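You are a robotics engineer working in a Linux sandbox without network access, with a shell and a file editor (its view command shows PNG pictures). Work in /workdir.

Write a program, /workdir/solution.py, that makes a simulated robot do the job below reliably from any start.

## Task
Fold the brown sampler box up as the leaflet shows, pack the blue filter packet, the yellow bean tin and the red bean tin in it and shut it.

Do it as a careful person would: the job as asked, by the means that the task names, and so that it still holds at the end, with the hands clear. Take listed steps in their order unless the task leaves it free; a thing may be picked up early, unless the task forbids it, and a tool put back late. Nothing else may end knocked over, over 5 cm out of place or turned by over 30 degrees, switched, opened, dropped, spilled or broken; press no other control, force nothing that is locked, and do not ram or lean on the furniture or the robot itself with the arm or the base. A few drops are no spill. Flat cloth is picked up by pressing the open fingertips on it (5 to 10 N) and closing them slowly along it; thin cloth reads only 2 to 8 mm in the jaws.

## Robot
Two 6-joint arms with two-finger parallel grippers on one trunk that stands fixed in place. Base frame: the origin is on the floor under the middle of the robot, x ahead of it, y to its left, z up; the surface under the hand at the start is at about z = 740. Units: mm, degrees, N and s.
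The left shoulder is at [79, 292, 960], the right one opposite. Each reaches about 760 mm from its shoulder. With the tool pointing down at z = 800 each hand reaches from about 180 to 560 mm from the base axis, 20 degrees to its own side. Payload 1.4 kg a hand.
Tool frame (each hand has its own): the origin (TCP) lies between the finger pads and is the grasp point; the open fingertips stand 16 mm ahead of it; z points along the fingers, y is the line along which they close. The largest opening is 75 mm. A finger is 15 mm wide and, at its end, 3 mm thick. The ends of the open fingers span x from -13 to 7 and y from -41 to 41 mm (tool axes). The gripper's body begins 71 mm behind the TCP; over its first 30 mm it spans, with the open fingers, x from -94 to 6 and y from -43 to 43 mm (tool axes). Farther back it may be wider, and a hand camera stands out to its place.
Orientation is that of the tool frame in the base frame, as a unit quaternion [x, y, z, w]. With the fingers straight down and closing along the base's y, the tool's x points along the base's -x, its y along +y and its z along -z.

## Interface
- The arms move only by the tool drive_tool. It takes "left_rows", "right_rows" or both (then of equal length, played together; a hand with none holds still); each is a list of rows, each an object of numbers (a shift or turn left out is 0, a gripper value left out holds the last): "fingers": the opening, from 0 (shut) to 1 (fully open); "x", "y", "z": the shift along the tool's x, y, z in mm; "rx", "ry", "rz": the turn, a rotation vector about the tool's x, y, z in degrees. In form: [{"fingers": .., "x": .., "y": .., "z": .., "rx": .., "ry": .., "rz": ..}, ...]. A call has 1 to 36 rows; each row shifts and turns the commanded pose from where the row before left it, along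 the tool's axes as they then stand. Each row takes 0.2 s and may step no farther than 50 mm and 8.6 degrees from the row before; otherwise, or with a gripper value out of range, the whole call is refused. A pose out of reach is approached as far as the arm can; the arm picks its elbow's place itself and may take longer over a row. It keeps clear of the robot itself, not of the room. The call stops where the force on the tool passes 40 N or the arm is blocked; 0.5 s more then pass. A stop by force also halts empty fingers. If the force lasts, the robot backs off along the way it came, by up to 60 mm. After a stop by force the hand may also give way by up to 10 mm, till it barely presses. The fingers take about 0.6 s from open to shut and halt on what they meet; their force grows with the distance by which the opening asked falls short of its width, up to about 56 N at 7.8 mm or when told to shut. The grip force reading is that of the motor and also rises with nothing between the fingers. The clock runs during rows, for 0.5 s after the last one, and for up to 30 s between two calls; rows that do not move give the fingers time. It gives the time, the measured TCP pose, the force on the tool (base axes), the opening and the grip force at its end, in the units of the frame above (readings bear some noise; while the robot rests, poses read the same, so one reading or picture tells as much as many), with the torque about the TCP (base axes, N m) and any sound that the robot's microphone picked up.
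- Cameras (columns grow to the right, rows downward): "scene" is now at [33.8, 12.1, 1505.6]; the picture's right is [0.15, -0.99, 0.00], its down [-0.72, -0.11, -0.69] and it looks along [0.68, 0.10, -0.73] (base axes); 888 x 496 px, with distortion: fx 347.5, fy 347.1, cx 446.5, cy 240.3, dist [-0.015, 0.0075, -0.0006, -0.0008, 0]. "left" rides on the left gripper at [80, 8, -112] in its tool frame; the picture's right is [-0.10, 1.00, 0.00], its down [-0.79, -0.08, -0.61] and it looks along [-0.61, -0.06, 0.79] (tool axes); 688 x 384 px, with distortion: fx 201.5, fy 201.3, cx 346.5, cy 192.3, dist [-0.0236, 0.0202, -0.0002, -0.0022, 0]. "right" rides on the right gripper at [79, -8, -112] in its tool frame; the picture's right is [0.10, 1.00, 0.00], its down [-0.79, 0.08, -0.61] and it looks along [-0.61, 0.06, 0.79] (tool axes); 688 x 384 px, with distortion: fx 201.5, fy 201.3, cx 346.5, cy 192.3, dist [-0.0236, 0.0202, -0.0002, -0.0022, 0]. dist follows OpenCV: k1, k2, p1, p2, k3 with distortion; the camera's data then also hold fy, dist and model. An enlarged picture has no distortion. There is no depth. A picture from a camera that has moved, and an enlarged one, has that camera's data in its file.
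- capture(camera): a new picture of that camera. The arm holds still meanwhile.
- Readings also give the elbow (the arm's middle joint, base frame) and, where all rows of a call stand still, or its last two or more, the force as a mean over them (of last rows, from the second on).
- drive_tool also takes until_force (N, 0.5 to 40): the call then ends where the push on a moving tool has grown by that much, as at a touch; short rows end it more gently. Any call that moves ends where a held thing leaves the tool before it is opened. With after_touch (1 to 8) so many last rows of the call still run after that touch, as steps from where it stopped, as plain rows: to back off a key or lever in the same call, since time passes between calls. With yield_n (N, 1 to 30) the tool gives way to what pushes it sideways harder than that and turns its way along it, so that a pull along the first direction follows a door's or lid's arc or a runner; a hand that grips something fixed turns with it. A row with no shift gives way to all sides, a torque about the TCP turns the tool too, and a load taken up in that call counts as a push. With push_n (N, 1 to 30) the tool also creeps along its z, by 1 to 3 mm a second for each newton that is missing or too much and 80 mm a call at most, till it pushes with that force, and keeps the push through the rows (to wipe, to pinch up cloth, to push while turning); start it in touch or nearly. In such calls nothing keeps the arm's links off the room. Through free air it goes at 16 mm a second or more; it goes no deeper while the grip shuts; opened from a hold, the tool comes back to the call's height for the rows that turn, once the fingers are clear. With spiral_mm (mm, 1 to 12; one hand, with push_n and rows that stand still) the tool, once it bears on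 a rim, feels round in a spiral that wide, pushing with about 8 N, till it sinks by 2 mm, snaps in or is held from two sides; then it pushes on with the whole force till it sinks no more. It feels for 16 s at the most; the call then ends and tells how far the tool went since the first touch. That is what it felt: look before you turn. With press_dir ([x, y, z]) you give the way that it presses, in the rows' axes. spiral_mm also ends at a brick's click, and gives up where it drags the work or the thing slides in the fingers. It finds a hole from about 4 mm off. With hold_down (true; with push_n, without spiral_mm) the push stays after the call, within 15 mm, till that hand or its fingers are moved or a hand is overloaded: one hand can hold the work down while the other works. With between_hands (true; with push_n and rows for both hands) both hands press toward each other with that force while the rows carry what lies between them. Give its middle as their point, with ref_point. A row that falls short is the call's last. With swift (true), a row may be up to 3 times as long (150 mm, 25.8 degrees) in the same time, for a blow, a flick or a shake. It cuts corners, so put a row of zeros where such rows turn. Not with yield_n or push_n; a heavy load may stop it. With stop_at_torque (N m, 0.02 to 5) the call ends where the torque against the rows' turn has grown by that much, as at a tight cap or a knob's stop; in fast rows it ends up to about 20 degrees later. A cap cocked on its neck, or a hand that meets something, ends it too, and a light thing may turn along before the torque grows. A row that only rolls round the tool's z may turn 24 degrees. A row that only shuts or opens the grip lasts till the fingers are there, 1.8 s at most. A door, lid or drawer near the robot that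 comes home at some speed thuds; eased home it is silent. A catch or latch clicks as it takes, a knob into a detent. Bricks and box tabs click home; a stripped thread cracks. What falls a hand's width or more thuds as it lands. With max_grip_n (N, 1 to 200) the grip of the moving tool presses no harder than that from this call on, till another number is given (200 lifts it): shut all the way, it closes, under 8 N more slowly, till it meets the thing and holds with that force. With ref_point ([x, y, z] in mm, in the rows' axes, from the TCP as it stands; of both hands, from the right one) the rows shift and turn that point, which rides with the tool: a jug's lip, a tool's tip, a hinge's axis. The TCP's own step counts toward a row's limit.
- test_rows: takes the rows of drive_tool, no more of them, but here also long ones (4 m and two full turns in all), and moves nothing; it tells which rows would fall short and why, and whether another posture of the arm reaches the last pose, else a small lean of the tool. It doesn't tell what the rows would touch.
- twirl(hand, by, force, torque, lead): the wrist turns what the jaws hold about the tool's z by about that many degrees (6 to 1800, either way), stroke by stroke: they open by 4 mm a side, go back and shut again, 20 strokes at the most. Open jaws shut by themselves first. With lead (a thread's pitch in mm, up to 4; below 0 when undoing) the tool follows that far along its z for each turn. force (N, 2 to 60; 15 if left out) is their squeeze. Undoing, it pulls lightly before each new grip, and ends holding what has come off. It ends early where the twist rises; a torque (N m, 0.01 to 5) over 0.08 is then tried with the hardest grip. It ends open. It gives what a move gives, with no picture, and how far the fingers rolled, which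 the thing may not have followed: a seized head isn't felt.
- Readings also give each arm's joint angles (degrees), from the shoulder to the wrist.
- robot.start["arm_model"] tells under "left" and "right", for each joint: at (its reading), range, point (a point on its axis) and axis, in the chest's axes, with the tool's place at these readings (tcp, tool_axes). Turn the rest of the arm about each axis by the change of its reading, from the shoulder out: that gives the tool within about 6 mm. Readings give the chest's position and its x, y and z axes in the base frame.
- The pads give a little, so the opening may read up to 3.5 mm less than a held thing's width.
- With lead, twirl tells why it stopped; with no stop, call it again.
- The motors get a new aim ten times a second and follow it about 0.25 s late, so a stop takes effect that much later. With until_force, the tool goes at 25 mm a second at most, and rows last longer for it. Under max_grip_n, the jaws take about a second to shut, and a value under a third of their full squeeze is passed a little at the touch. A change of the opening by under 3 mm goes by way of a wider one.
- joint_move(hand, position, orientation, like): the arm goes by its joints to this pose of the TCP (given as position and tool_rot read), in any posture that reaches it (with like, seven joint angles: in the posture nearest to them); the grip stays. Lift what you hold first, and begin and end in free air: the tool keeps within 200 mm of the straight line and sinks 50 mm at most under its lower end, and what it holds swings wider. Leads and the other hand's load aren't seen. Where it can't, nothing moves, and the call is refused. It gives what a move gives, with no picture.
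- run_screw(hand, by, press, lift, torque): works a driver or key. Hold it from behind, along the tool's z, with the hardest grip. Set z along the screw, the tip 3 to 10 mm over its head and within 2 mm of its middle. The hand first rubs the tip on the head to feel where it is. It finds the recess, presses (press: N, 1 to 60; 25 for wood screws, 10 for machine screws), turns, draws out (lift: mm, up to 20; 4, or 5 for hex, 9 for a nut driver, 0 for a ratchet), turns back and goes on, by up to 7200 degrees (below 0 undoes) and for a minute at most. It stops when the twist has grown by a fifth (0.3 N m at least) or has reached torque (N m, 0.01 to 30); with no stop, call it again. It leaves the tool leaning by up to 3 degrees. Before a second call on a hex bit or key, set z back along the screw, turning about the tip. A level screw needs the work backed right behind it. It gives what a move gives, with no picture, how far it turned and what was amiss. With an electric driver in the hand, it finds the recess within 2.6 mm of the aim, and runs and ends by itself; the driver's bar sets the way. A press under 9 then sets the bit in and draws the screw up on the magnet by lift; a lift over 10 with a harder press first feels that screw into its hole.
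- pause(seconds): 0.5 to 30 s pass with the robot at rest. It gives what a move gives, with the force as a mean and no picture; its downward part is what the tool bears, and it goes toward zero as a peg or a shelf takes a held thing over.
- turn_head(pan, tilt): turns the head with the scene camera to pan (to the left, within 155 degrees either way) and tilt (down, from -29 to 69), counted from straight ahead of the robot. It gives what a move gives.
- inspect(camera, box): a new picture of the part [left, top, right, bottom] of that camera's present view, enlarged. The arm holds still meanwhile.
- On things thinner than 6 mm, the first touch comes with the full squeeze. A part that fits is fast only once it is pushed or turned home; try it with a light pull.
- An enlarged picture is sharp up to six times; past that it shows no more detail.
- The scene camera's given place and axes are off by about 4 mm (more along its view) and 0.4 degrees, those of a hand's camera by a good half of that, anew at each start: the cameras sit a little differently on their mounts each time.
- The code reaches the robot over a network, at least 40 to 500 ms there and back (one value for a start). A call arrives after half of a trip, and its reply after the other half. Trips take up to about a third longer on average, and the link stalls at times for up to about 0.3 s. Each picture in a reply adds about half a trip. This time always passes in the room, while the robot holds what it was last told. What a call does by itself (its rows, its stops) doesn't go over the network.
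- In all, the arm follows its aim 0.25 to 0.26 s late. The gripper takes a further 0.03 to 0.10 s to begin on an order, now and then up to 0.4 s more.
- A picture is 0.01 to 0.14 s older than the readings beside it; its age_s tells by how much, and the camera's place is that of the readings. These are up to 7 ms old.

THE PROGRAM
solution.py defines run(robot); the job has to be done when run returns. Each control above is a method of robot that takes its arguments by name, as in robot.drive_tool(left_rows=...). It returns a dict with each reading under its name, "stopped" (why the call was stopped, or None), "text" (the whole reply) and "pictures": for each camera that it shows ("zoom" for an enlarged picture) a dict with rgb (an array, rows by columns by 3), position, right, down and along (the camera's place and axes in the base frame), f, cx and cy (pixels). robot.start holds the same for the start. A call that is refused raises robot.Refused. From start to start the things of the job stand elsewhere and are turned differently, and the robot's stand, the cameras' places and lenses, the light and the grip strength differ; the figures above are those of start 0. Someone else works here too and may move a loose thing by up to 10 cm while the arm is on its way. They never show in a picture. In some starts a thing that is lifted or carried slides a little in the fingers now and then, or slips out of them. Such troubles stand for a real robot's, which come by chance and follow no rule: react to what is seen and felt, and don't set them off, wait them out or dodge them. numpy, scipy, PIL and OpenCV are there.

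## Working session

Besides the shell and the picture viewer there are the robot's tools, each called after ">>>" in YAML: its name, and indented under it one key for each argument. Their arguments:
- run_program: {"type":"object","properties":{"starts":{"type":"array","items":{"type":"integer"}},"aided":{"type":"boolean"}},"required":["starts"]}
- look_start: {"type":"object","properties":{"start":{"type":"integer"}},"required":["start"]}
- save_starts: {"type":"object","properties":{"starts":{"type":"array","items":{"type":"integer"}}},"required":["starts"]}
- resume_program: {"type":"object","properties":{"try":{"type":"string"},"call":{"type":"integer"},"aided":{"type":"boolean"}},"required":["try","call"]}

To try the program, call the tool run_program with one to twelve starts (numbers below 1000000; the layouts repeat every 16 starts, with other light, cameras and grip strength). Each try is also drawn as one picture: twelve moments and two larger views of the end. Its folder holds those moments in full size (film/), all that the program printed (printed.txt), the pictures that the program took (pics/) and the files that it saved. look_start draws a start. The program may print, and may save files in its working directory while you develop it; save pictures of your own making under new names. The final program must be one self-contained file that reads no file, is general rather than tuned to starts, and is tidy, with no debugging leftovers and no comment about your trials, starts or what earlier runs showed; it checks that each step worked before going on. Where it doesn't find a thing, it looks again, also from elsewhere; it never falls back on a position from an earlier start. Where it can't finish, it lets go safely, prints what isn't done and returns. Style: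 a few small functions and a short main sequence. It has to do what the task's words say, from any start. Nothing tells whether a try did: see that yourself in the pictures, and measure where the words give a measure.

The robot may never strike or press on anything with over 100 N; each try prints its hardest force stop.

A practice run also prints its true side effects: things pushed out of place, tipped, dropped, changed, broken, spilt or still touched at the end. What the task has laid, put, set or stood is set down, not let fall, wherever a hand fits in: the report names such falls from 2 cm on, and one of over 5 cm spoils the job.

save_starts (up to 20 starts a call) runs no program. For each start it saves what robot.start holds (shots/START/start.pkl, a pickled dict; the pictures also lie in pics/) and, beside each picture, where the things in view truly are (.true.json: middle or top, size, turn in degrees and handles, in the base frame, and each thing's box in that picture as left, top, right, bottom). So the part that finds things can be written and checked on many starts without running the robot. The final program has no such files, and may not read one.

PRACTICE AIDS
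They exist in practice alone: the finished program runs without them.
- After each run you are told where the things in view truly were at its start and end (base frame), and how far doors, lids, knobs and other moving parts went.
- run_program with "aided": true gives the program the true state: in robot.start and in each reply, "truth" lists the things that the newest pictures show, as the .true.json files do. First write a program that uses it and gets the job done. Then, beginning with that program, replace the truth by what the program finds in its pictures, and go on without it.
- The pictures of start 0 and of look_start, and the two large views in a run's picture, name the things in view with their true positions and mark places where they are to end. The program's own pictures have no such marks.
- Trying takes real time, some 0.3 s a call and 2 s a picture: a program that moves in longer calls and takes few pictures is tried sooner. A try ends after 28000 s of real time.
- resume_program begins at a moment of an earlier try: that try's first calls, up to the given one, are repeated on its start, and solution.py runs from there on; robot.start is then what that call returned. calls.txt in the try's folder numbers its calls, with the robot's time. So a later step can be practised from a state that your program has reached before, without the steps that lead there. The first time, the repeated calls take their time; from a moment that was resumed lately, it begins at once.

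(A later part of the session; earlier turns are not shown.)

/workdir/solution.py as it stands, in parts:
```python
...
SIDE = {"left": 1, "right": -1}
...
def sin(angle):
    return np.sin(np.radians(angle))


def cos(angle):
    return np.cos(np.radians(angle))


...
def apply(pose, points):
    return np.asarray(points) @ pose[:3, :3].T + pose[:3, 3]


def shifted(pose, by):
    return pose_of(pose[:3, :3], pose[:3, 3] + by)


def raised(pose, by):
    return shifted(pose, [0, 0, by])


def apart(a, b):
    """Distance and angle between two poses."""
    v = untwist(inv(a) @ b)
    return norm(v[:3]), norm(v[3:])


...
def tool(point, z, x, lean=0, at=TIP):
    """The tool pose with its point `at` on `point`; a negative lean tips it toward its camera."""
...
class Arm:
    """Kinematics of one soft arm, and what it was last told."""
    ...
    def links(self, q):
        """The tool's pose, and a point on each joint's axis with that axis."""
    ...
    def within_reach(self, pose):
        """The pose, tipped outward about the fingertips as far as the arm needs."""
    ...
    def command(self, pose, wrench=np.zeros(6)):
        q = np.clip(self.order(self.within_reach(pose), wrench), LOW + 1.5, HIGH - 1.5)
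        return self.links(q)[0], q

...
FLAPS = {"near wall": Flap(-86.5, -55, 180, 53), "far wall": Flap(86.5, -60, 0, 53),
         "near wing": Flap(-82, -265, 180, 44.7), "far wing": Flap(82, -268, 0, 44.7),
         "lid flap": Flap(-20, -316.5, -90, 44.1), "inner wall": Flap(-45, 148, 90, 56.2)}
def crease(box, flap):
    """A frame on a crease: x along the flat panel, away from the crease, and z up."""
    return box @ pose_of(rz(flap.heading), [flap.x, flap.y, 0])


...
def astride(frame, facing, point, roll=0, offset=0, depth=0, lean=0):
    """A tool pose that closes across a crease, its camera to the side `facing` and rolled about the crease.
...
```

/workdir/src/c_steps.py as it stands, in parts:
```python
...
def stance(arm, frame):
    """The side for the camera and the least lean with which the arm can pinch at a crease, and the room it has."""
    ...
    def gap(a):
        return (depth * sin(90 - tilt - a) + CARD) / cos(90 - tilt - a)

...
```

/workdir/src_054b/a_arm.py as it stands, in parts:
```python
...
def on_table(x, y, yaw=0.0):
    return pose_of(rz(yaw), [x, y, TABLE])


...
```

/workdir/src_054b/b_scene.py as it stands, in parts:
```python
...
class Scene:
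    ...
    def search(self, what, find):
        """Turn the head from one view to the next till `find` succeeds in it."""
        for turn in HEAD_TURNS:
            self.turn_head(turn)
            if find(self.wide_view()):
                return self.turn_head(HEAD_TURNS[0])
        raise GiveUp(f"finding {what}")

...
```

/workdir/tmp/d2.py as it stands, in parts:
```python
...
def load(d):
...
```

```bash
cd /workdir; f=runs/057_start104/log.txt; grep -n "STEP\|TROUBLE\|TEXT\|SEE\|STANCE" $f | sed -n '/moving the tray/,$p' | cut -c1-260 | head -42
```

```text
348:387 STEP moving the tray 0 t 702 real 1457 cpu 65
353:393   SEE F=89 T=81 I=99 nw=88 nfe=88 nbe=88 fw=90 ffe=84 fbe=93 | q 0.70 true  | [428.7  22.9] 2 moved [  4.7 -12.1   1.7] err [0. 0. 0.]
354:393 STEP folding the near wing 0 t 712 real 1483 cpu 65
355:393 STEP lifting the near wing 0 t 712 real 1483 cpu 65
356:393   STANCE -1 0 15
367:406   SEE F=89 T=81 I=99 nw=88 nfe=88 nbe=88 nwi=14 fw=90 ffe=84 fbe=93 | q 0.63 true  | [427.8  22.3] 2 moved [-0.8 -0.5  0. ] err [0. 0. 0.]
368:406 STEP lifting the near wing 1 t 732 real 1525 cpu 67
369:406   STANCE -1 0 15
380:419   SEE F=89 T=81 I=99 nw=88 nfe=88 nbe=88 nwi=28 fw=90 ffe=84 fbe=93 | q 0.65 true  | [428.   22.4] 2 moved [0.  0.1 0.1] err [0. 0. 0.]
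389:430   TEXT ['left hand out of reach, approached as far as the arm can: row 3 (row 3: the arm would meet the other arm; short by 4.0 mm and 0.0 degrees)']
390:431   TEXT ['left hand out of reach, approached as far as the arm can: row 1 (row 1: the arm would meet the other arm; short by 18.0 mm and 0.0 degrees)']
392:431 TROUBLE a hand fell short
396:438   SEE F=89 T=81 I=99 nw=88 nfe=88 nbe=88 nwi=48 fw=90 ffe=84 fbe=93 | q 0.70 true  | [438.4  22.8] 3 moved [-4.4 -0.3  2. ] err [0. 0. 0.]
400:439 STEP folding the near wing 1 t 779 real 1629 cpu 70
409:450   TEXT ['left hand out of reach, approached as far as the arm can: row 4 (row 4: the arm would meet the other arm; short by 4.0 mm and 0.0 degrees)']
410:451   TEXT ['left hand out of reach, approached as far as the arm can: row 1 (row 1: the arm would meet the other arm; short by 30.0 mm and 1.0 degrees)']
412:451 TROUBLE a hand fell short
416:458   SEE F=89 T=81 I=99 nw=88 nfe=88 nbe=88 nwi=49 fw=90 ffe=84 fbe=93 | q 0.71 true  | [447.   21.4] 5 moved [-3.8 -0.4  1.9] err [0. 0. 0.]
420:459 STEP folding the near wing 2 t 804 real 1682 cpu 73
428:469   TEXT ['left hand out of reach, approached as far as the arm can: row 5 (row 5: the arm would meet the other arm; short by 24.0 mm and 0.0 degrees)']
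429:470   TEXT ['left hand out of reach, approached as far as the arm can: row 1 (row 1: the arm would meet the other arm; short by 26.0 mm and 1.0 degrees)']
431:470 TROUBLE a hand fell short
435:477   SEE F=89 T=81 I=99 nw=88 nfe=88 nbe=88 nwi=49 fw=90 ffe=84 fbe=93 | q 0.72 true  | [457.7  22.1] 7 moved [-3.  -1.4  1.9] err [0. 0. 0.]
439:478 STEP folding the near wing 3 t 830 real 1738 cpu 74
458:502   SEE F=89 T=81 I=99 nw=88 nfe=88 nbe=88 nwi=91 fw=90 ffe=84 fbe=93 | q 0.73 true  | [464.1  18.7] 7 moved [-0.5 -3.3  0.1] err [0. 0. 0.]
459:502 STEP folding the far wing 0 t 865 real 1809 cpu 75
460:502 STEP lifting the far wing 0 t 865 real 1809 cpu 75
461:502   STANCE 1 0 -99
474:517   SEE F=89 T=81 I=99 nw=88 nfe=88 nbe=88 nwi=91 fw=90 ffe=84 fbe=93 | q 0.72 true  | [464.9  18.5] 7 moved [ 0.8 -0.3  0.1] err [0. 0. 0.]
475:517 STEP lifting the far wing 1 t 888 real 1848 cpu 76
476:517   STANCE 1 0 -99
489:532   SEE F=89 T=81 I=99 nw=88 nfe=88 nbe=88 nwi=91 fw=90 ffe=84 fbe=93 | q 0.72 true  | [464.7  18.8] 7 moved [-0.   0.3 -0.1] err [0. 0. 0.]
490:532 STEP lifting the far wing 2 t 909 real 1885 cpu 77
491:532   STANCE 1 0 -99
503:546   SEE F=89 T=81 I=99 nw=88 nfe=88 nbe=88 nwi=91 fw=90 ffe=84 fbe=93 | q 0.71 true  | [464.4  19. ] 7 moved [-0.3  0.3 -0.2] err [0. 0. 0.]
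504:546 STEP lifting the far wing 3 t 929 real 1917 cpu 78
505:546   STANCE 1 0 -99
518:561   SEE F=89 T=81 I=99 nw=88 nfe=88 nbe=88 nwi=91 fw=90 ffe=84 fbe=93 | q 0.71 true  | [464.6  18.9] 7 moved [ 0.1 -0.  -0. ] err [0. 0. 0.]
519:561 STEP lifting the far wing 4 t 950 real 1951 cpu 79
520:561   STANCE 1 0 -99
534:577   SEE F=89 T=81 I=99 nw=88 nfe=88 nbe=88 nwi=91 fw=90 ffe=84 fbe=93 | q 0.73 true  | [464.6  19. ] 7 moved [ 0.   0.1 -0.1] err [0. 0. 0.]
535:577 STEP lifting the far wing 5 t 972 real 1995 cpu 80
```

View /workdir/runs/057_start104/film.png

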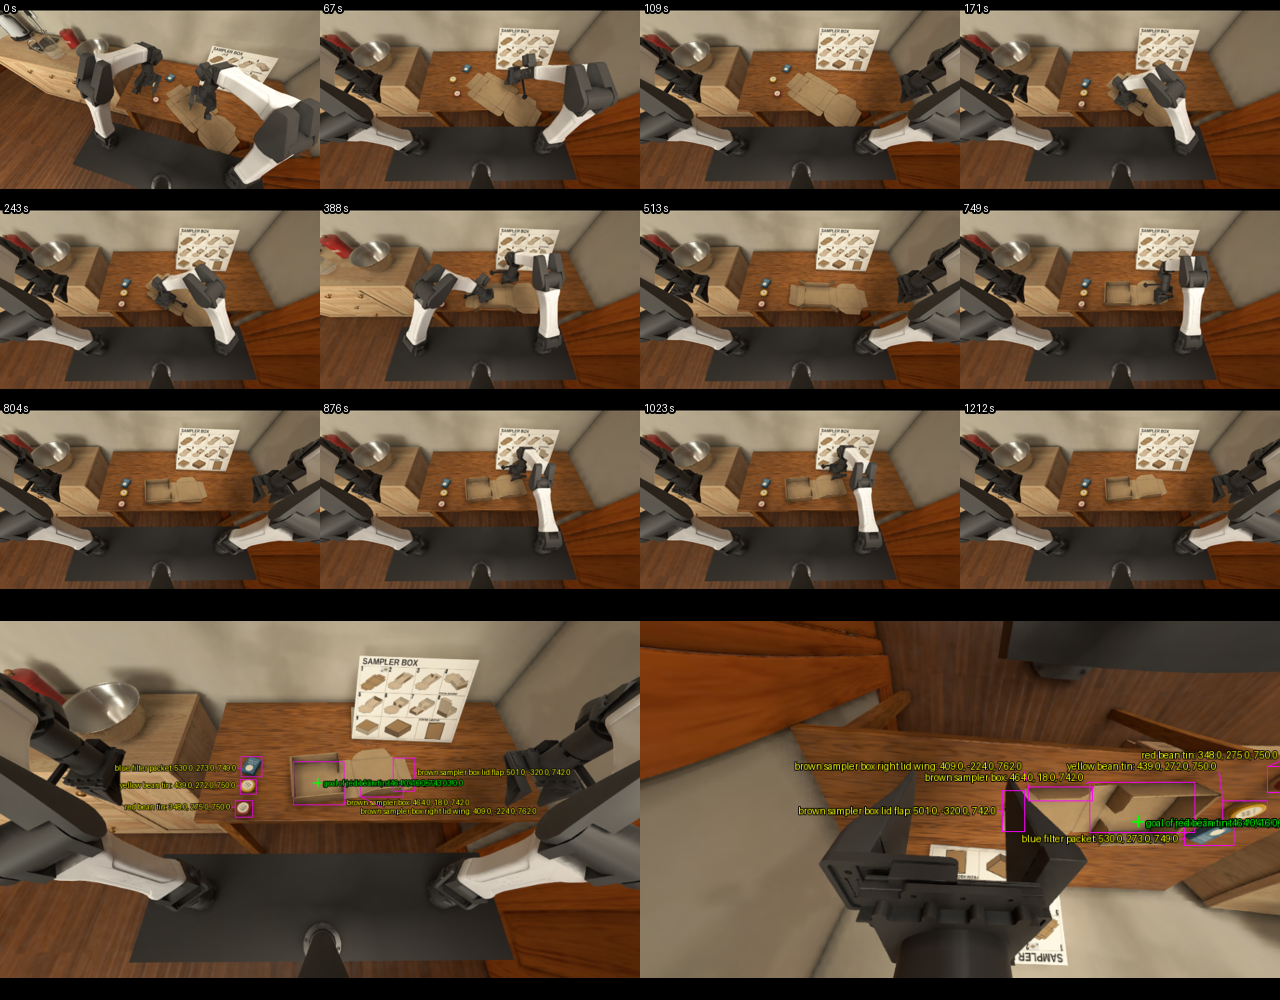

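```bash
cd /workdir; f=runs/057_start104/log.txt; sed -n '348,353p;381,396p;440,458p' $f | cut -c1-150; grep LAYOUT runs/057*/log.txt | cut -c6-120; grep -n "home" src/b_scene.py
```

```text
387 STEP moving the tray 0 t 702 real 1457 cpu 65
388    .move_over:4 l tip [34.8 87.4 23.7] e [1.4 0.7 1.7] 1.0 F [ 3 -1  6] w 8.5 g 55.8
389    .slide:3 l tip [ 25.8 232.1  23.1] e [ 4.5 -7.1  1.1] 1.8 F [ 4 -4  4] w 8.5 g 55.0
390    .move_over:6 l tip [30.9 87.7 90.4] e [-2.5  1.1 -6.6] 0.9 F [-1  0 -1] w 34.6 g 0.0
391    .travel:3 l tip [ 31.2  87.5 104. ] e [-2.2  0.9 -6. ] 0.8 F [ 0  0 -3] w 34.6 g 0.0
393   SEE F=89 T=81 I=99 nw=88 nfe=88 nbe=88 fw=90 ffe=84 fbe=93 | q 0.70 true  | [428.7  22.9] 2 moved [  4.7 -12.1   1.7] err [0. 0. 0.]
421   LOC q 0.66 moved 0.2 err [0. 0. 0.]
422    .clamp:17 r tip [-105.7 -266.2    7. ] e [-0.8 -1.2 -0.2] 0.3 F [0 0 1] w 49.2 g 0.0
423    .clamp:18 r tip [-101.8 -265.7   10.5] e [ 3.1 -0.7  3.3] 0.7 F [-6  2 14] w 15.9 g 23.5
424    .clamp:20 r tip [ -79.  -265.3   32. ] e [ 3.  -0.3  1.7] 1.2 F [-2  0  1] w 2.5 g 25.9
425    .clamp:21 r tip [ -78.4 -265.1   32. ] e [ 3.6 -0.1  1.7] 1.4 F [0 1 1] w 2.0 g 55.4
426    .clamp:26 r tip [ -78.4 -265.1   32. ] e [ 3.6 -0.1  0.8] 1.4 F [-1  0  1] w 2.0 g 54.8
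427    .fold_flap:5 r tip [ -78.3 -265.5   29.4] e [ 3.7 -0.5  1.1] 1.3 F [0 1 1] w 2.0 g 55.4
428   LOC q 0.53 moved 9.0 err [0. 0. 0.]
430   TEXT ['left hand out of reach, approached as far as the arm can: row 3 (row 3: the arm would meet the other arm; short by 4.0 mm and 0.0 degrees
431   TEXT ['left hand out of reach, approached as far as the arm can: row 1 (row 1: the arm would meet the other arm; short by 18.0 mm and 0.0 degree
431    .press_on:5 l tip [  40.6 -128.9   62.1] e [0. 0. 0.] 0.0 F [-5  5  0] w 0.4 g 42.2
431 TROUBLE a hand fell short
432    .withdraw:8 r tip [ -89.3 -266.2   98.3] e [ 0.2 -0.3  0. ] 0.3 F [ 0  1 -2] w 75.1 g 0.0
433    .travel:3 r tip [ -89.6 -265.9  110.8] e [-0.   0.   0.8] 0.3 F [ 0  0 -1] w 75.1 g 0.1
435    .withdraw:8 l tip [  42.5 -113.4  120.4] e [ 1.6 -1.7 -6.3] 0.9 F [-1  1 -1] w 0.4 g 42.6
438   SEE F=89 T=81 I=99 nw=88 nfe=88 nbe=88 nwi=48 fw=90 ffe=84 fbe=93 | q 0.70 true  | [438.4  22.8] 3 moved [-4.4 -0.3  2. ] err [0. 0. 0.]
480   LOC q 0.71 moved 0.1 err [0. 0. 0.]
481    .clamp:17 r tip [ -99.9 -265.    14.6] e [-2.1  0.   0.7] 0.4 F [-2  0  2] w 39.0 g 0.0
482    .clamp:18 r tip [ -87.2 -263.9   19.7] e [10.7  1.1  5.7] 2.4 F [1 3 6] w 2.2 g 55.4
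483    .clamp:20 r tip [ -79.3 -265.6   25.4] e [ 2.7 -0.6  0.3] 1.1 F [-3  0  0] w 2.6 g 28.5
484    .clamp:21 r tip [ -78.6 -265.1   25. ] e [ 3.4 -0.1 -0.1] 1.0 F [-2 -1  0] w 2.0 g 55.1
485    .fold_flap:5 r tip [ -78.7 -265.5   23.4] e [ 3.3 -0.5  1.3] 1.0 F [1 1 2] w 2.0 g 55.1
486   LOC q 0.58 moved 6.6 err [0. 0. 0.]
488    .press_on:5 l tip [  41.1 -162.9   11.5] e [-3.9  4.9 -1.5] 3.1 F [-6  7  2] w 0.4 g 42.0
489    .press_on:6 l tip [  43.3 -166.1    4.2] e [-1.7  1.6  0.1] 3.9 F [-6  6  1] w 0.4 g 42.4
490    .press_on:6 l tip [  46.9 -167.9    7.1] e [ 1.9 -0.1  5.1] 4.6 F [ 5 -3  3] w 0.4 g 42.6
491    .press_on:6 l tip [  44.  -167.     3.3] e [-1.   0.7  3.3] 4.0 F [-6  6  3] w 0.4 g 41.9
492    .press_on:6 l tip [  47.6 -169.5    8.1] e [ 2.6 -1.8 10.1] 5.0 F [ 5 -3  7] w 0.4 g 42.0
493    .press_on:7 l tip [  44.8 -167.1    5.6] e [-0.2  0.7 -1.9] 4.2 F [-2  1 20] w 0.4 g 42.2
494    .overbend:10 r tip [ -88.  -266.4   29.6] e [-6.  -1.4 -1.5] 1.1 F [-2  1 -2] w 28.3 g 0.1
495    .overbend:11 r tip [ -35.8 -264.6    6.5] e [ 3.   0.4 -0.4] 1.0 F [1 1 5] w 28.2 g 0.0
497    .overbend:14 r tip [ -82.3 -265.5   90.7] e [-0.3 -0.5 -0.4] 0.3 F [ 2  0 -1] w 28.2 g 0.1
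498    .let_go:7 l tip [ 29.6 -65.9 128.3] e [-1.4  1.1  0.2] 0.4 F [1 0 1] w 0.4 g 42.8
499    .travel:3 r tip [ -82.3 -265.2  109.4] e [-0.3 -0.2 -0.6] 0.2 F [ 1  0 -2] w 28.2 g 0.0
502   SEE F=89 T=81 I=99 nw=88 nfe=88 nbe=88 nwi=91 fw=90 ffe=84 fbe=93 | q 0.73 true  | [464.1  18.7] 7 moved [-0.5 -3.3  0.1] err [0. 0. 0.]
057_start100/log.txt:5 LAYOUT - - [ 452.5 -120.9] 9 off [0. 0. 0.] near far row 304 697 275 home 416.0
057_start101/log.txt:5 LAYOUT - - [ 375.4 -144.9] -7 off [0. 0. 0.] near far row 250 646 275 home 385.0
057_start102/log.txt:5 LAYOUT - - [ 433.1 -125.4] -3 off [0. 0. 0.] near far row 217 568 275 home 385.0
057_start104/log.txt:5 LAYOUT - - [454.5 -91. ] -37 off [0. 0. 0.] near far row 304 673 275 home 416.0
057_start105/log.txt:5 LAYOUT - - [366.7 -29.2] -28 off [0. 0. 0.] near far row 220 538 275 home 378.0
057_start106/log.txt:5 LAYOUT - - [ 314.6 -262.9] -24 off [0. 0. 0.] near far row 196 529 275 home 369.0
057_start107/log.txt:5 LAYOUT - - [509.8  17.3] -12 off [0. 0. 0.] near far row 304 679 275 home 416.0
057_start108/log.txt:5 LAYOUT - - [ 426.  -196.5] 4 off [0. 0. 0.] near far row 313 670 275 home 425.0
057_start96/log.txt:5 LAYOUT - - [501.7 -88.8] -19 off [0. 0. 0.] near far row 307 679 275 home 419.0
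057_start97/log.txt:5 LAYOUT - - [ 489.8 -128.5] -25 off [0. 0. 0.] near far row 298 679 275 home 410.0
057_start98/log.txt:5 LAYOUT - - [ 388.2 -219.6] 5 off [0. 0. 0.] near far row 277 559 275 home 389.0
057_start99/log.txt:5 LAYOUT - - [ 378.1 -254.1] -27 off [0. 0. 0.] near far row 205 580 275 home 385.0
61:        self.home = on_table(max(self.near + 112, min(385, self.far - 160)), -95)
62:        self.second_home = on_table(max(self.near + 120, self.home[0, 3]), 35)
140:        poses = viewpoints(arm, (self.box[:3, 3] + self.home[:3, 3]) / 2, self.far - 110)
```

```bash
cd /workdir; sed -n '1,/^class Bot/p' src/a_arm.py; grep -n "wrist" mock.py | head
```

```text
"""Fold the sampler box as its leaflet shows, pack the three goods in it and shut it.

Lengths are in mm, angles in degrees, forces in N; poses are 4 x 4 matrices. The box's own frame
has its origin under the middle of the floor panel, x away from the robot and y toward the front wall.
"""
import re
from collections import namedtuple
from contextlib import suppress
from functools import lru_cache, partial
from itertools import cycle, islice, product

import cv2
import numpy as np
from numpy.linalg import inv, norm
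from scipy.optimize import least_squares
from scipy.spatial.transform import Rotation

TABLE = 740.0
SIDE = {"left": 1, "right": -1}
OTHER = {"left": "right", "right": "left"}


class Trouble(Exception):
    """A move or a look did not go as planned; the step may be tried again."""


class GiveUp(Exception):
    """A step failed too often."""


# ---------------------------------------------------------------- poses

def sin(angle):
    return np.sin(np.radians(angle))


def cos(angle):
    return np.cos(np.radians(angle))


def rx(a):
    return np.array([[1, 0, 0], [0, cos(a), -sin(a)], [0, sin(a), cos(a)]])


def ry(a):
    return np.array([[cos(a), 0, sin(a)], [0, 1, 0], [-sin(a), 0, cos(a)]])


def rz(a):
    return np.array([[cos(a), -sin(a), 0], [sin(a), cos(a), 0], [0, 0, 1]])


def pose_of(rotation, position):
    pose = np.eye(4)
    pose[:3, :3], pose[:3, 3] = rotation, position
    return pose


def on_table(x, y, yaw=0.0):
    return pose_of(rz(yaw), [x, y, TABLE])


def yaw_of(pose):
    return np.degrees(np.arctan2(pose[1, 0], pose[0, 0]))


def twist(v):
    """The pose given by a shift and a rotation vector."""
    return pose_of(Rotation.from_rotvec(v[3:], degrees=True).as_matrix(), v[:3])


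def untwist(pose):
    return np.r_[pose[:3, 3], Rotation.from_matrix(pose[:3, :3]).as_rotvec(degrees=True)]


def apply(pose, points):
    return np.asarray(points) @ pose[:3, :3].T + pose[:3, 3]


def shifted(pose, by):
    return pose_of(pose[:3, :3], pose[:3, 3] + by)


def raised(pose, by):
    return shifted(pose, [0, 0, by])


def apart(a, b):
    """Distance and angle between two poses."""
    v = untwist(inv(a) @ b)
    return norm(v[:3]), norm(v[3:])


def between(a, b, count):
    """Evenly spaced poses from just after a up to b."""
    v = untwist(inv(a) @ b)
    return [a @ twist(v * (i + 1) / count) for i in range(count)]


# ---------------------------------------------------------------- one arm

TIP = np.array([0, 0, 16.0])
WRIST = np.array([-44, 0, -166.3])
CAMERA = np.array([85, 0, -122.0])
CORNERS = np.array([[x, y, -86.0] for x in (-94, 6) for y in (-43, 43)])  # of the gripper's body
FLANGE = ry(90)
LOW = np.array([-148, -88, 2, -88, 2, -118.0])
HIGH = np.array([173, 118, 175, 88, 178, 118.0])
STIFFNESS = np.array([350, 350, 400, 15, 15, 12.0])  # of the joints, N m per radian
SAG = 0.065  # bend that the motors do not read, degrees per N m

Aim = namedtuple("Aim", "pose wrench width")


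def aim(pose, force=(0, 0, 0), at=TIP, width=None):
    """A waypoint: a pose, the force to be put on the work at a point of the tool, and an opening."""
    return Aim(pose, np.r_[force, np.cross(pose[:3, :3] @ at, force) / 1000], width)


def tool(point, z, x, lean=0, at=TIP):
    """The tool pose with its point `at` on `point`; a negative lean tips it toward its camera."""
    z = np.array(z) / norm(z)
    x = x - z * (z @ x)
    x = x / norm(x)
    rotation = np.column_stack([x, np.cross(z, x), z]) @ ry(lean)
    return pose_of(rotation, point - rotation @ at)


def read_pose(reading, hand):
    return pose_of(Rotation.from_quat(reading[hand + "_tool_rot"]).as_matrix(), reading[hand + "_position"])


class Arm:
    """Kinematics of one soft arm, and what it was last told."""

    def __init__(self, hand, reading):
        self.side = SIDE[hand]
        self.base = np.array([60, 300.0 * self.side, 960])
        self.error = np.zeros(15)  # joint offsets, shift of the base, twist of the camera
        self.sent = read_pose(reading, hand)
        self.goal = aim(self.true_pose(self.sent))
        self.mount = inv(self.sent) @ camera_pose(reading["pictures"][hand])
        self.plate = 165  # front edge of the plate that carries the arms
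        self.holding = None

    def links(self, q):
        """The tool's pose, and a point on each joint's axis with that axis."""
        turn = rz(-self.side * q[0])
        upper = turn @ ry(q[1])
        fore = upper @ ry(q[2] - 90)
        pitch = fore @ ry(q[3])
        swing = pitch @ rz(self.side * (q[4] - 90))
        roll = swing @ rx(-self.side * q[5])
        points = np.cumsum([self.base, turn @ [20, 0, 0], upper @ [0, 0, 264], fore @ [245, 0, 60],
                            pitch @ [74, 0, 0], np.zeros(3)], axis=0)
        axes = np.array([[0, 0, -self.side], *[turn[:, 1]] * 3, self.side * pitch[:, 2], -self.side * swing[:, 0]])
        return pose_of(roll @ FLANGE, points[5] - roll @ FLANGE @ WRIST), points, axes

    def joints(self, pose):
        """Joint angles for a pose, or None if it is too far."""
        x, y, z = apply(pose, WRIST) - self.base
        heading = np.degrees(np.arctan2(y, x))
        local = rz(-heading) @ pose[:3, :3] @ FLANGE.T
        swing = np.degrees(np.arcsin(np.clip(local[1, 0], -1, 1)))
        pitch = np.degrees(np.arctan2(-local[2, 0], local[0, 0]))
        rest = (ry(pitch) @ rz(swing)).T @ local
        out, z = np.hypot(x, y) - 20 - 74 * cos(pitch), z + 74 * sin(pitch)
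        fore = np.hypot(245, 60)
        bend = (out ** 2 + z ** 2 - 264 ** 2 - fore ** 2) / (2 * 264 * fore)
        if abs(bend) > 1:
            return None
        shoulder = np.degrees(np.arctan2(out, z) - np.arctan2(fore * np.sqrt(1 - bend ** 2), 264 + fore * bend))
        elbow = np.degrees(np.arccos(bend) + np.arctan2(60, 245))
        return np.array([-self.side * heading, shoulder, elbow, (pitch - shoulder - elbow + 270) % 360 - 180,
                         self.side * swing + 90, -self.side * np.degrees(np.arctan2(rest[2, 1], rest[1, 1]))])

    def torques(self, q, wrench=np.zeros(6)):
        """Joint torques from the arm's own weight, and those that a wrench at the tool takes."""
        pose, points, axes = self.links(q)
        centres = np.array([points[1:3].mean(0), points[2:4].mean(0), points[4], points[4] + 30 * pose[:3, 2],
                            apply(pose, [-34, 0, -86])])
        weights = np.outer([1.5, 1.0, 0.45, 0.4, 0.65], [0, 0, -9.81])
        moments = np.cross(centres - points[:, None], weights) / 1000
        own = np.triu(np.einsum("jkc,jc->jk", moments, axes), -1).sum(1)
        return own, (axes * (np.cross(pose[:3, 3] - points, wrench[:3]) / 1000 + wrench[3:])).sum(1)

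    def true_pose(self, read, wrench=np.zeros(6), error=None):
        """Where the tool really is when the motors read this pose and it bears this wrench."""
        error = self.error if error is None else error
        q = self.joints(read)
        if q is None:
            return read
        return shifted(self.links(q + error[:6] + SAG * sum(self.torques(q, wrench)))[0], error[6:9])

    def order(self, pose, wrench=np.zeros(6)):
        """The joint angles to ask for so that the tool really gets to the pose and exerts the wrench."""
        q = self.joints(shifted(pose, -self.error[6:9]))
        if q is None:
            return None
        own, work = self.torques(q, wrench)
        return q - self.error[:6] - SAG * (own - work) + np.degrees(work / STIFFNESS)

    def room(self, pose):
        """How far a pose keeps from the joints' limits and from the robot's plate, in degrees or the like."""
        q = self.order(pose)
        if q is None:
            return -99
        ahead = apply(pose, [WRIST, CAMERA, *CORNERS])[:, 0] - self.plate - [35, 20, 15, 15, 15, 15]
        return min((q - LOW).min(), (HIGH - q).min(), q[2] - 25, ahead.min() / 3)

    def within_reach(self, pose):
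        """The pose, tipped outward about the fingertips as far as the arm needs."""
        tip = apply(pose, TIP)
        axis = np.cross([0, 0, -1], tip - self.base)
        for angle in range(70):
            rotation = twist(np.r_[0, 0, 0, axis / norm(axis) * angle])[:3, :3] @ pose[:3, :3]
            tipped = pose_of(rotation, tip - rotation @ TIP)
            q = self.joints(shifted(tipped, -self.error[6:9]))
            if q is not None and q[2] - self.error[2] > 28 and q[3] - self.error[3] < 86:
                return tipped
        raise Trouble("a pose is out of reach")

    def command(self, pose, wrench=np.zeros(6)):
        q = np.clip(self.order(self.within_reach(pose), wrench), LOW + 1.5, HIGH - 1.5)
        return self.links(q)[0], q

    def plan(self, way, step, turn):
        """Commanded poses and openings along a way of Aims, plain poses and plain openings."""
        stations = []
        for goal in way if isinstance(way, list) else [way]:
            last = self.goal
            if isinstance(goal, np.ndarray):
                goal = aim(goal)
            elif not isinstance(goal, Aim):
                goal = last._replace(width=goal)
            far, angle = apart(last.pose, goal.pose)
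            count = int(max(1, np.ceil(far / step), np.ceil(angle / turn), abs(goal.wrench - last.wrench)[:3].max() / 5))
            for i, pose in enumerate(between(last.pose, goal.pose, count)):
                wrench = last.wrench + (goal.wrench - last.wrench) * (i + 1) / count
                stations.append((self.command(pose, wrench)[0], goal.width if i == 0 else None))
            self.goal = goal
        return stations

    def rows(self, pose, width, count):
        """The rows that lead from the pose last sent to this one."""
        rows = []
        for station in between(self.sent, pose, count):
            rows.append(dict(zip(("x", "y", "z", "rx", "ry", "rz"), untwist(inv(self.sent) @ station).tolist())))
            self.sent = station
        if width is not None:
            rows[0]["fingers"] = float(np.clip(width / 75, 0, 1))
        return rows


# ---------------------------------------------------------------- both arms

FULL_GRIP = 200
REST = {hand: tool([250, 480 * side, TABLE + 250], [0, 0, -1], [-1, 0, 0]) for hand, side in SIDE.items()}


class Bot:
71:        if o[0]<150 or o[1]<3 or o[3]>4 or o[4]<165: print("  ",k,"wrists %.0f joint %.0f (J%d) tipped %.0f minx %.0f"%tuple(o))
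```

```bash
cd /workdir; grep -h "CAL" runs/057_start{104,96,100,107}/log.txt | cut -c1-140; grep -c "meet the other arm" runs/05[4-7]*/log.txt | grep -v ":0"; cat > tmp/gap.py <<'E'
import sys,pickle,re,glob,numpy as np
sys.path.insert(0,'/workdir');import os;os.chdir('/workdir/tmp/mock')
import solution as S
from solution import *
def arms_of(run):
    R=pickle.load(open(run+'/rec.pkl','rb'));out={}
    for h in SIDE:
        a=Arm.__new__(Arm);a.side=SIDE[h];a.base=np.array([60,300.0*a.side,960]);a.error=R[-1]['arms'][h]['error'];a.plate=165;out[h]=a
    return out,R
def segd(a,b,c,d):
    t=np.linspace(0,1,25)[:,None];return norm((a+(b-a)*t)[:,None]-(c+(d-c)*t)[None],axis=2).min()
for run in sorted(glob.glob('/workdir/runs/057_*')):
    A,R=arms_of(run)
    rec=[r for r in R if 'fold_flap' in r['who'] and 'locate' in r['who'] and 'clamp' not in r['who'] and 'loosen' not in r['who'] and 'pinch' not in r['who']]
    box=rec[0]['box']
    rp=astride(crease(box,FLAPS['near wing']),1,(0,30));sent,qr=A['right'].command(rp);Pr=A['right'].links(qr)[1]
    line=[]
    for spot,tilt in(((45,-162,3),35),((65,-160,3),35),((45,-162,3),42)):
        pose=box@tool(spot,[0,-sin(tilt),-cos(tilt)],[0,1,0],at=(7,0,16));o=[]
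        for d in(85,40,0):
            s2,ql=A['left'].command(shifted(raised(pose,6),-d*pose[:3,2]));Pl=A['left'].links(ql)[1]
            o.append('%.0f/%.0f'%(norm(Pl[4]-Pr[4]),norm(apply(s2,[-60,0,-100])-apply(sent,[-60,0,-100]))))
        line.append(' '.join(o)+' t%.0f'%apart(A['left'].within_reach(pose),pose)[1])
    print(run[-8:],'%.0f %.0f'%tuple(box[:2,3]),' | '.join(line))
E
python3 tmp/gap.py
```

```text
31 CAL left [ -0.2  -1.2  -0.4   4.5   0.4  -1.   17.4   0.  -11.7  -0.8   1.8  -1.5   0.1  -0.    0. ] 0.58
57 CAL right [-0.1 -0.6  0.4 -1.1 -1.9  0.2  3.3 -4.3 -2.5 -0.1  1.7 -6.2 -0.  -0.1 -0. ] 0.61
31 CAL left [ 0.1 -1.2  0.2 -0.3  1.8  2.2  1.6  3.5 -5.6 -0.1  3.8 -1.8 -0.  -0.3 -0.1] 0.48
57 CAL right [ 0.6 -0.7 -0.2  0.9  0.5  4.3  8.5  0.6 -5.1 -0.8  0.3  2.1 -0.1  0.1  0. ] 0.59
31 CAL left [  0.2  -1.   -1.3   1.5   1.6   3.1  -0.1   8.7 -10.9   3.1  -1.5  -1.5  -0.2  -0.2  -0. ] 0.53
57 CAL right [  0.4  -0.9  -0.2  -5.2   1.9   2.3 -22.5  10.4  -2.5  -2.3   1.8  -2.9  -0.2  -0.2   0. ] 0.60
31 CAL left [-0.4 -1.1  0.7 -1.9 -1.3 -2.2 -0.2  0.9 -2.1 -0.4 -1.2  0.9  0.1 -0.3  0. ] 0.56
57 CAL right [-0.3 -0.7 -0.2 -2.3 -0.8 -0.5 -8.2  0.6 -2.4 -1.1 -1.9 -0.1 -0.  -0.1  0. ] 0.55
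runs/054_start35/log.txt:2
runs/054_start40/log.txt:2
runs/054_start42/log.txt:1
runs/055_start51/log.txt:1
runs/055_start52/log.txt:1
runs/055_start56/log.txt:2
runs/055_start60/log.txt:2
runs/056_start67/log.txt:1
runs/056_start68/log.txt:1
runs/057_start100/log.txt:1
runs/057_start104/log.txt:7
runs/057_start108/log.txt:2
runs/057_start99/log.txt:1
start100 427 25 217/176 190/149 173/132 t0 | 229/192 204/166 189/149 t4 | 239/189 210/160 190/141 t0
start101 390 33 219/177 194/151 178/136 t0 | 233/193 209/169 194/156 t0 | 240/189 213/161 194/143 t0
start102 391 27 208/171 182/145 166/131 t0 | 222/187 198/163 182/150 t0 | 229/182 201/154 182/137 t0
start104 428 23 204/168 177/140 161/125 t0 | 218/184 192/158 177/144 t0 | 225/180 197/150 177/131 t0
start105 384 23 227/185 202/159 186/145 t0 | 240/200 216/177 201/163 t0 | 248/198 222/170 203/153 t0
start106 371 29 216/177 190/151 173/136 t0 | 229/193 204/169 189/155 t0 | 237/190 210/162 191/144 t0
start107 427 28 211/174 185/148 169/134 t0 | 224/190 200/166 185/151 t2 | 232/186 205/159 186/142 t0
start108 436 31 208/171 181/143 164/126 t0 | 221/186 196/161 180/145 t1 | 229/182 200/152 180/133 t0
_start96 429 21 221/180 197/155 182/141 t1 | 235/196 212/172 198/158 t4 | 242/191 216/165 198/148 t0
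_start97 425 23 225/180 199/153 182/137 t0 | 239/196 214/171 198/155 t2 | 247/193 219/164 199/145 t0
_start98 400 20 222/181 195/154 178/137 t0 | 235/197 210/171 194/156 t0 | 243/193 215/164 195/145 t0
_start99 385 21 217/179 191/151 173/135 t0 | 230/194 205/169 189/154 t0 | 238/191 210/162 190/143 t0
```

```bash
cd /workdir; for f in runs/05[4-7]*/log.txt; do grep -n -A3 "meet the other arm" $f | grep -v "^--" | awk -v f=$f '/meet the other/{match($0,/(left|right) hand out/);h=substr($0,RSTART,5);match($0,/short by [0-9.]* mm/);s=substr($0,RSTART,RLENGTH);want=1;next} want&&/\.[a-z_]*:[0-9]/{print substr(f,6,12),h,s,$2,$3,$5,$6,$7,$8;want=0}'; done
```

```text
054_start35/ left  short by 21.0 mm .press_on:5 l [47.3 50.4 13.9] e
054_start35/ left  short by 16.0 mm .press_on:5 l [ 45.4 -166.4 13.1]
054_start40/ left  short by 15.0 mm .press_on:5 l [47.3 51.4 12.9] e
054_start40/ left  short by 22.0 mm .press_on:5 l [ 44.2 -167.5 11.1]
054_start42/ left  short by 28.0 mm .press_on:5 l [45. 49.1 13.4] e
055_start51/ left  short by 7.0 mm .press_on:5 l [44. 50.2 13.8] e
055_start52/ left  short by 28.0 mm .press_on:5 l [45.2 49.3 13.1] e
055_start56/ left  short by 23.0 mm .press_on:5 l [44.2 50. 13.1] e
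055_start56/ left  short by 23.0 mm .press_on:5 l [ 46.9 -171.4 17.7]
055_start60/ left  short by 25.0 mm .press_on:5 l [46.1 49.9 13.4] e
055_start60/ left  short by 19.0 mm .press_on:5 l [ 43.8 -165. 9.8]
056_start67/ left  short by 9.0 mm .press_on:5 l [45.3 49.3 12.6] e
056_start68/ left  short by 23.0 mm .press_on:5 l [44.7 48.9 13.3] e
057_start100 left  short by 18.0 mm .press_on:5 l [43. 49.7 12.9] e
057_start104 left  short by 24.0 mm .press_on:5 l [45. 49.3 13.3] e
057_start104 left  short by 18.0 mm .press_on:5 l [ 40.6 -128.9 62.1]
057_start104 left  short by 30.0 mm .press_on:5 l [ 44.9 -134. 62.5]
057_start104 left  short by 26.0 mm .press_on:5 l [ 43.5 -137.9 56.4]
057_start108 left  short by 23.0 mm .press_on:5 l [42.5 52.1 15.1] e
057_start108 left  short by 19.0 mm .press_on:5 l [ 44.5 -165.3 9.5]
057_start99/ left  short by 8.0 mm .press_on:5 l [45.1 50. 11.6] e
```

```bash
cd /workdir; for s in 96 97 100 107 108; do f=runs/057_start$s/log.txt; grep -A1 "STEP lifting the far wing 0" $f | tail -1 | tr '\n' ' '; grep -B1 "STEP folding the far wing 0" $f | head -1 | grep -o "| \[.*moved"; done; cat > tmp/reach2.py <<'E'
exec(open('/workdir/tmp/gap.py').read().split('for run in')[0])
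for s in (96,100,104,108):
    A,R=arms_of('/workdir/runs/057_start%d'%s)
    print(s,' | '.join('%d: %d %d %.0f'%(x,*stance(A['right'],crease(on_table(x,22),FLAPS['far wing']))) for x in range(430,500,10)))
E
python3 tmp/reach2.py; cat src/b_scene.py | sed -n '40,135p'
```

```text
485   STANCE 1 0 32 | [435.1  20.4] 3 moved
550   STANCE 1 0 23 | [431.9  21.9] 5 moved
532   STANCE 1 0 27 | [428.9  25.6] 4 moved
410   STANCE 1 0 25 | [433.1  26.4] 3 moved
446   STANCE 1 0 22 | [438.3  28.9] 5 moved
96 430: -1 0 35 | 440: -1 0 33 | 450: 1 0 31 | 460: 1 0 30 | 470: 1 0 25 | 480: 1 0 17 | 490: -1 -16 5
100 430: 1 0 24 | 440: 1 0 20 | 450: 1 0 16 | 460: -1 -8 0 | 470: -1 0 -99 | 480: 1 0 -99 | 490: 1 0 -99
104 430: -1 0 32 | 440: -1 0 29 | 450: 1 0 26 | 460: 1 0 26 | 470: 1 0 21 | 480: 1 0 12 | 490: 1 0 -5
108 430: -1 0 32 | 440: -1 0 29 | 450: 1 0 27 | 460: 1 0 26 | 470: 1 0 18 | 480: 1 0 8 | 490: -1 0 -99
        arm.error = least_squares(misses, arm.error, loss="soft_l1", f_scale=2, max_nfev=12).x
    shifts = norm(misses(arm.error)[:-15].reshape(-1, 6)[:, :3], axis=1)
    return tone if (shifts < 5).sum() >= 6 else None


# ---------------------------------------------------------------- what is known of the scene

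HEAD_TURNS = ((0, 62), (20, 56), (-20, 56), (0, 69), (40, 62))


class Scene:
    """Where the box and the goods are and how far the box is folded, going by the cameras."""

    def __init__(self, bot):
        self.bot, self.head, self.wide = bot, None, None
        self.lens, self.card_tones = np.eye(4), {"scene": 0}  # the head camera's error; each camera's tone of card
        self.box, self.angles, self.goods = None, dict(FLAT), {}
        self.touched = []  # the panels that may have moved since the last look
        bot.go(**REST, step=40)
        self.search("the blank", self.find_blank)
        self.near, self.far, left = self.free_table(self.wide_view())
        self.home = on_table(max(self.near + 112, min(385, self.far - 160)), -95)
        self.second_home = on_table(max(self.near + 120, self.home[0, 3]), 35)
        self.row = min(275, left - 45)
        for hand in SIDE:
            self.learn_arm(hand)
        self.find_goods()

    def bend(self, name):
        return self.angles[name] + (self.angles["wall top"] if name == "inner wall" else 0)

    def in_box(self, point):
        return abs(apply(inv(self.box), [*point[:2], TABLE])[:2]).max() < 68

    def turn_head(self, turn):
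        if turn != self.head:
            self.bot.call("turn_head", pan=float(turn[0]), tilt=float(turn[1]))
            self.head, self.wide = turn, None

    def head_sight(self, picture):
        return Sight(picture, camera_pose(picture) @ self.lens, self.card_tones["scene"])

    def wide_view(self):
        self.wide = self.bot.call("capture", camera="scene")["pictures"]["scene"]
        return self.head_sight(self.wide)

    def close_view(self):
        """The part of the head camera's view that holds the box, enlarged."""
        wide = self.wide or self.wide_view().picture
        middle = apply(inv(camera_pose(wide)) @ self.box, [0, -70, 20])
        size = np.array([760, 425]) / norm(middle) * wide["f"]
        corner = np.clip(project(wide, middle) - size / 2, 0, wide["rgb"].shape[1::-1] - size)
        reply = self.bot.call("inspect", camera="scene", box=np.r_[corner, corner + size].astype(int).tolist())
        return self.head_sight(reply["pictures"]["zoom"])

    def search(self, what, find):
        """Turn the head from one view to the next till `find` succeeds in it."""
        for turn in HEAD_TURNS:
            self.turn_head(turn)
            if find(self.wide_view()):
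                return self.turn_head(HEAD_TURNS[0])
        raise GiveUp(f"finding {what}")

    def find_blank(self, sight):
        """Find the flat blank, and learn from it the card's tone and the head camera's true height and tilt."""
        tones = sight.from_above(sight.tone, np.arange(330, 520, 5), np.arange(-600, 280, 5))
        self.card_tones["scene"] += np.percentile(tones, 80) - 0.5
        sight = self.head_sight(sight.picture)
        match, self.box = sight.find_box(on_table(430, -130), FLAT, 330, range(0, 360, 4))
        if match < 0.6:
            return False
        self.card_tones["scene"] += sight.tone_of_blank(self.box)
        sight = self.close_view()
        _, found = sight.find_box(self.box, FLAT, 15, range(-4, 5))
        found, _ = sight.snap(lambda values: (found @ twist(values), FLAT), [20, 20, 8, 0.3, 0.3, 3], (8, 5, 3, 2))
        if sight.support < 0.4:
            return False
        self.box = on_table(*found[:2, 3], yaw_of(found))
        self.lens = self.lens @ sight.from_base @ self.box @ inv(sight.from_base @ found)
        return True

    @staticmethod
    def free_table(sight):
        """The table's near edge, the foot of the leaflet and the table's left edge."""
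        xs, ys = np.arange(160, 800, 3), np.arange(-600, 640, 3)
        light, tone = sight.from_above(sight.light, xs, ys), sight.from_above(sight.tone, xs, ys)
        rows = np.percentile(light[:, ys < 280], 30, axis=1)
        near = xs[(xs < 370) & (rows < np.median(rows[(xs > 370) & (xs < 480)]) - 0.2)].max(initial=xs[0])
        pale = cv2.erode(((tone < -0.2) & (light > np.median(light))).astype("u1"), np.ones((3, 3)))
        far = xs[(xs > 430) & (pale[:, (ys > -500) & (ys < 50)].sum(1) > 20)].min(initial=xs[-1])
        columns = np.median(tone[(xs > near + 20) & (xs < near + 250)], axis=0)
        return near, far, ys[(ys > 250) & (columns < np.median(columns[(ys > 150) & (ys < 280)]) - 0.2)].min(initial=ys[-1])

    def learn_arm(self, hand):
        def picture_from(pose):
            with suppress(Trouble):
```

```bash
cd /workdir; sed -n '135,260p' src/b_scene.py; grep -c "box has moved" runs/05[3-7]*/log.txt | grep -v ":0" | tr '\n' ' '; for f in $(grep -l "box has moved" runs/05[3-7]*/log.txt); do grep -m3 "box has moved" $f | cut -d' ' -f1 | tr '\n' ' '; done
```

```text
            with suppress(Trouble):
                self.bot.go(**{hand: aim(pose, width=0)}, step=40)
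            return self.bot.call("capture", camera=hand)["pictures"][hand]

        arm = self.bot.arms[hand]
        poses = viewpoints(arm, (self.box[:3, 3] + self.home[:3, 3]) / 2, self.far - 110)
        for _ in range(3):
            self.card_tones[hand] = calibrate(arm, [picture_from(pose) for pose in islice(poses, 12)], self.box)
            self.bot.go(**{hand: REST[hand]}, step=40)
            if self.locate() < 5 and self.card_tones[hand] is not None:
                return
        raise GiveUp(f"calibrating the {hand} arm")

    def expect(self, angles):
        """Note that these panels are being worked on, and the angles that they should come to."""
        self.angles, self.touched = self.angles | angles, list(angles)

    def locate(self):
        """Follow the box while the hands are at it; gives how far it has moved, as far as that shows."""
        last = self.box
        quality, box, _ = track(self.close_view(), last, self.angles | unknown(self.touched), [], 120, 6)
        if quality > 0.35:
            self.box = box
        return apart(last, self.box)[0]

    def read_box(self, reach=30, turn=6):
        """Read the box's pose and the angles of the touched panels; tells whether the box showed."""
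        quality, box, angles = track(self.close_view(), self.box, self.angles, self.touched, reach, turn)
        if quality > 0.33:
            self.box, self.angles, self.touched = box, angles, []
        return quality > 0.33

    def find_box(self, sight):
        turns = range(-60, 61, 4)
        self.box = sight.find_box(self.box, self.angles | unknown(self.touched), 240, turns)[1]
        return self.read_box()

    def look(self):
        """Take the free hands out of the way, and see what has become of the box."""
        for hand in ("right", "left"):
            if not self.bot.arms[hand].holding:
                self.bot.park(hand)
        if not self.read_box():
            self.bot.back_off()
            self.search("the box", self.find_box)

    def look_again(self):
        self.search("the box", self.find_box)
        if not all(map(self.in_box, self.goods.values())):
            self.find_goods()

    def find_good(self, sight, name, place, reach):
        if "tin" in name:
            match, place = sight.find_tin(name, place, reach)
        else:
            panels = panel_corners(panel_poses(self.box, self.angles))
            match, place = sight.find_packet(panels[panels[..., 2].max(1) > TABLE + 20], place, reach)
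        if match > 0.15:
            self.goods[name] = np.r_[place[:2, 3], yaw_of(place)]
        return match > 0.15

    def find_goods(self):
        def find(sight):
            missing[:] = [name for name in missing if not self.find_good(sight, name, on_table(480, 200), 330)]
            return not missing

        missing = list(GOODS)
        self.search("the goods", find)

    def look_at_good(self, name):
        """See where a good is with the left hand's camera, which is over it."""
        picture = self.bot.call("capture", camera="left")["pictures"]["left"]
        sight = Sight(picture, raised(hand_camera(self.bot.arms["left"], picture), 3), self.card_tones["left"])
        place = raised(on_table(*self.goods[name][:2]), CARD * self.in_box(self.goods[name]))
        if not self.find_good(sight, name, place, 90):
            raise Trouble(f"the {name} is not under the hand")

runs/053_start17/log.txt:1 runs/053_start21/log.txt:1 runs/057_start102/log.txt:1 830 408 108 
```

```bash
cd /workdir; for f in runs/053_start17 runs/053_start21 runs/057_start102; do grep -B3 -A6 -m1 "box has moved" $f/log.txt | grep "STEP\|LOC\|SEE\|TROUBLE" | sed 's/SEE.*| q/SEE q/' | cut -c1-150; echo; done; grep -h "LOC\|SEE" runs/05[4-7]*/log.txt | python3 -c "
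import sys,re
import numpy as np
n=0
for l in sys.stdin:
    m=re.search(r'moved \[?\s*(-?[\d.]+)\s*(-?[\d.]+)?',l)
    d=np.hypot(float(m[1]),float(m[2] or 0))
    if d>25: print(re.sub(r'SEE.*\| q','SEE q',l.strip())[:140])
"
```

```text
830 TROUBLE the box has moved
836   SEE nw=91 fw=91 nfe=90 ffe=90 nbe=88 fbe=94 nwi=92 fwi=100 F=90 T=94 I=86 B=49 L=47 flap=80 | [434.4  40. ] 0 moved [ 0.  0. -0.]

408 TROUBLE the box has moved
415   SEE nw=92 fw=91 nfe=88 ffe=85 nbe=-34 fbe=-13 F=46 T=25 I=74 B=-5 L=-6 | [328.3 543.1] -6 moved [-0. -0.  0.]

108   LOC q 0.86 moved 18.7 err [0. 0. 0.]
108 TROUBLE the box has moved
112   SEE q 0.88 true  | [ 414.6 -129.8] 1 moved [-0.1 -0.2 -0. ] err [0. 0. 0.]
113 STEP lifting the near wall 1 t 185 real 414 cpu 47

253   SEE q 0.45 true fbe 1 | [379.3 -93.2] 0 moved [-36.7   1.8   0.2] err [ 2.4 -0.1 -1.1]
240   SEE q 0.83 true fbe 0 | [359.2 -95.9] 1 moved [-25.8  -0.9   0.7] err [-0.1 -0.8 -0.6]
```

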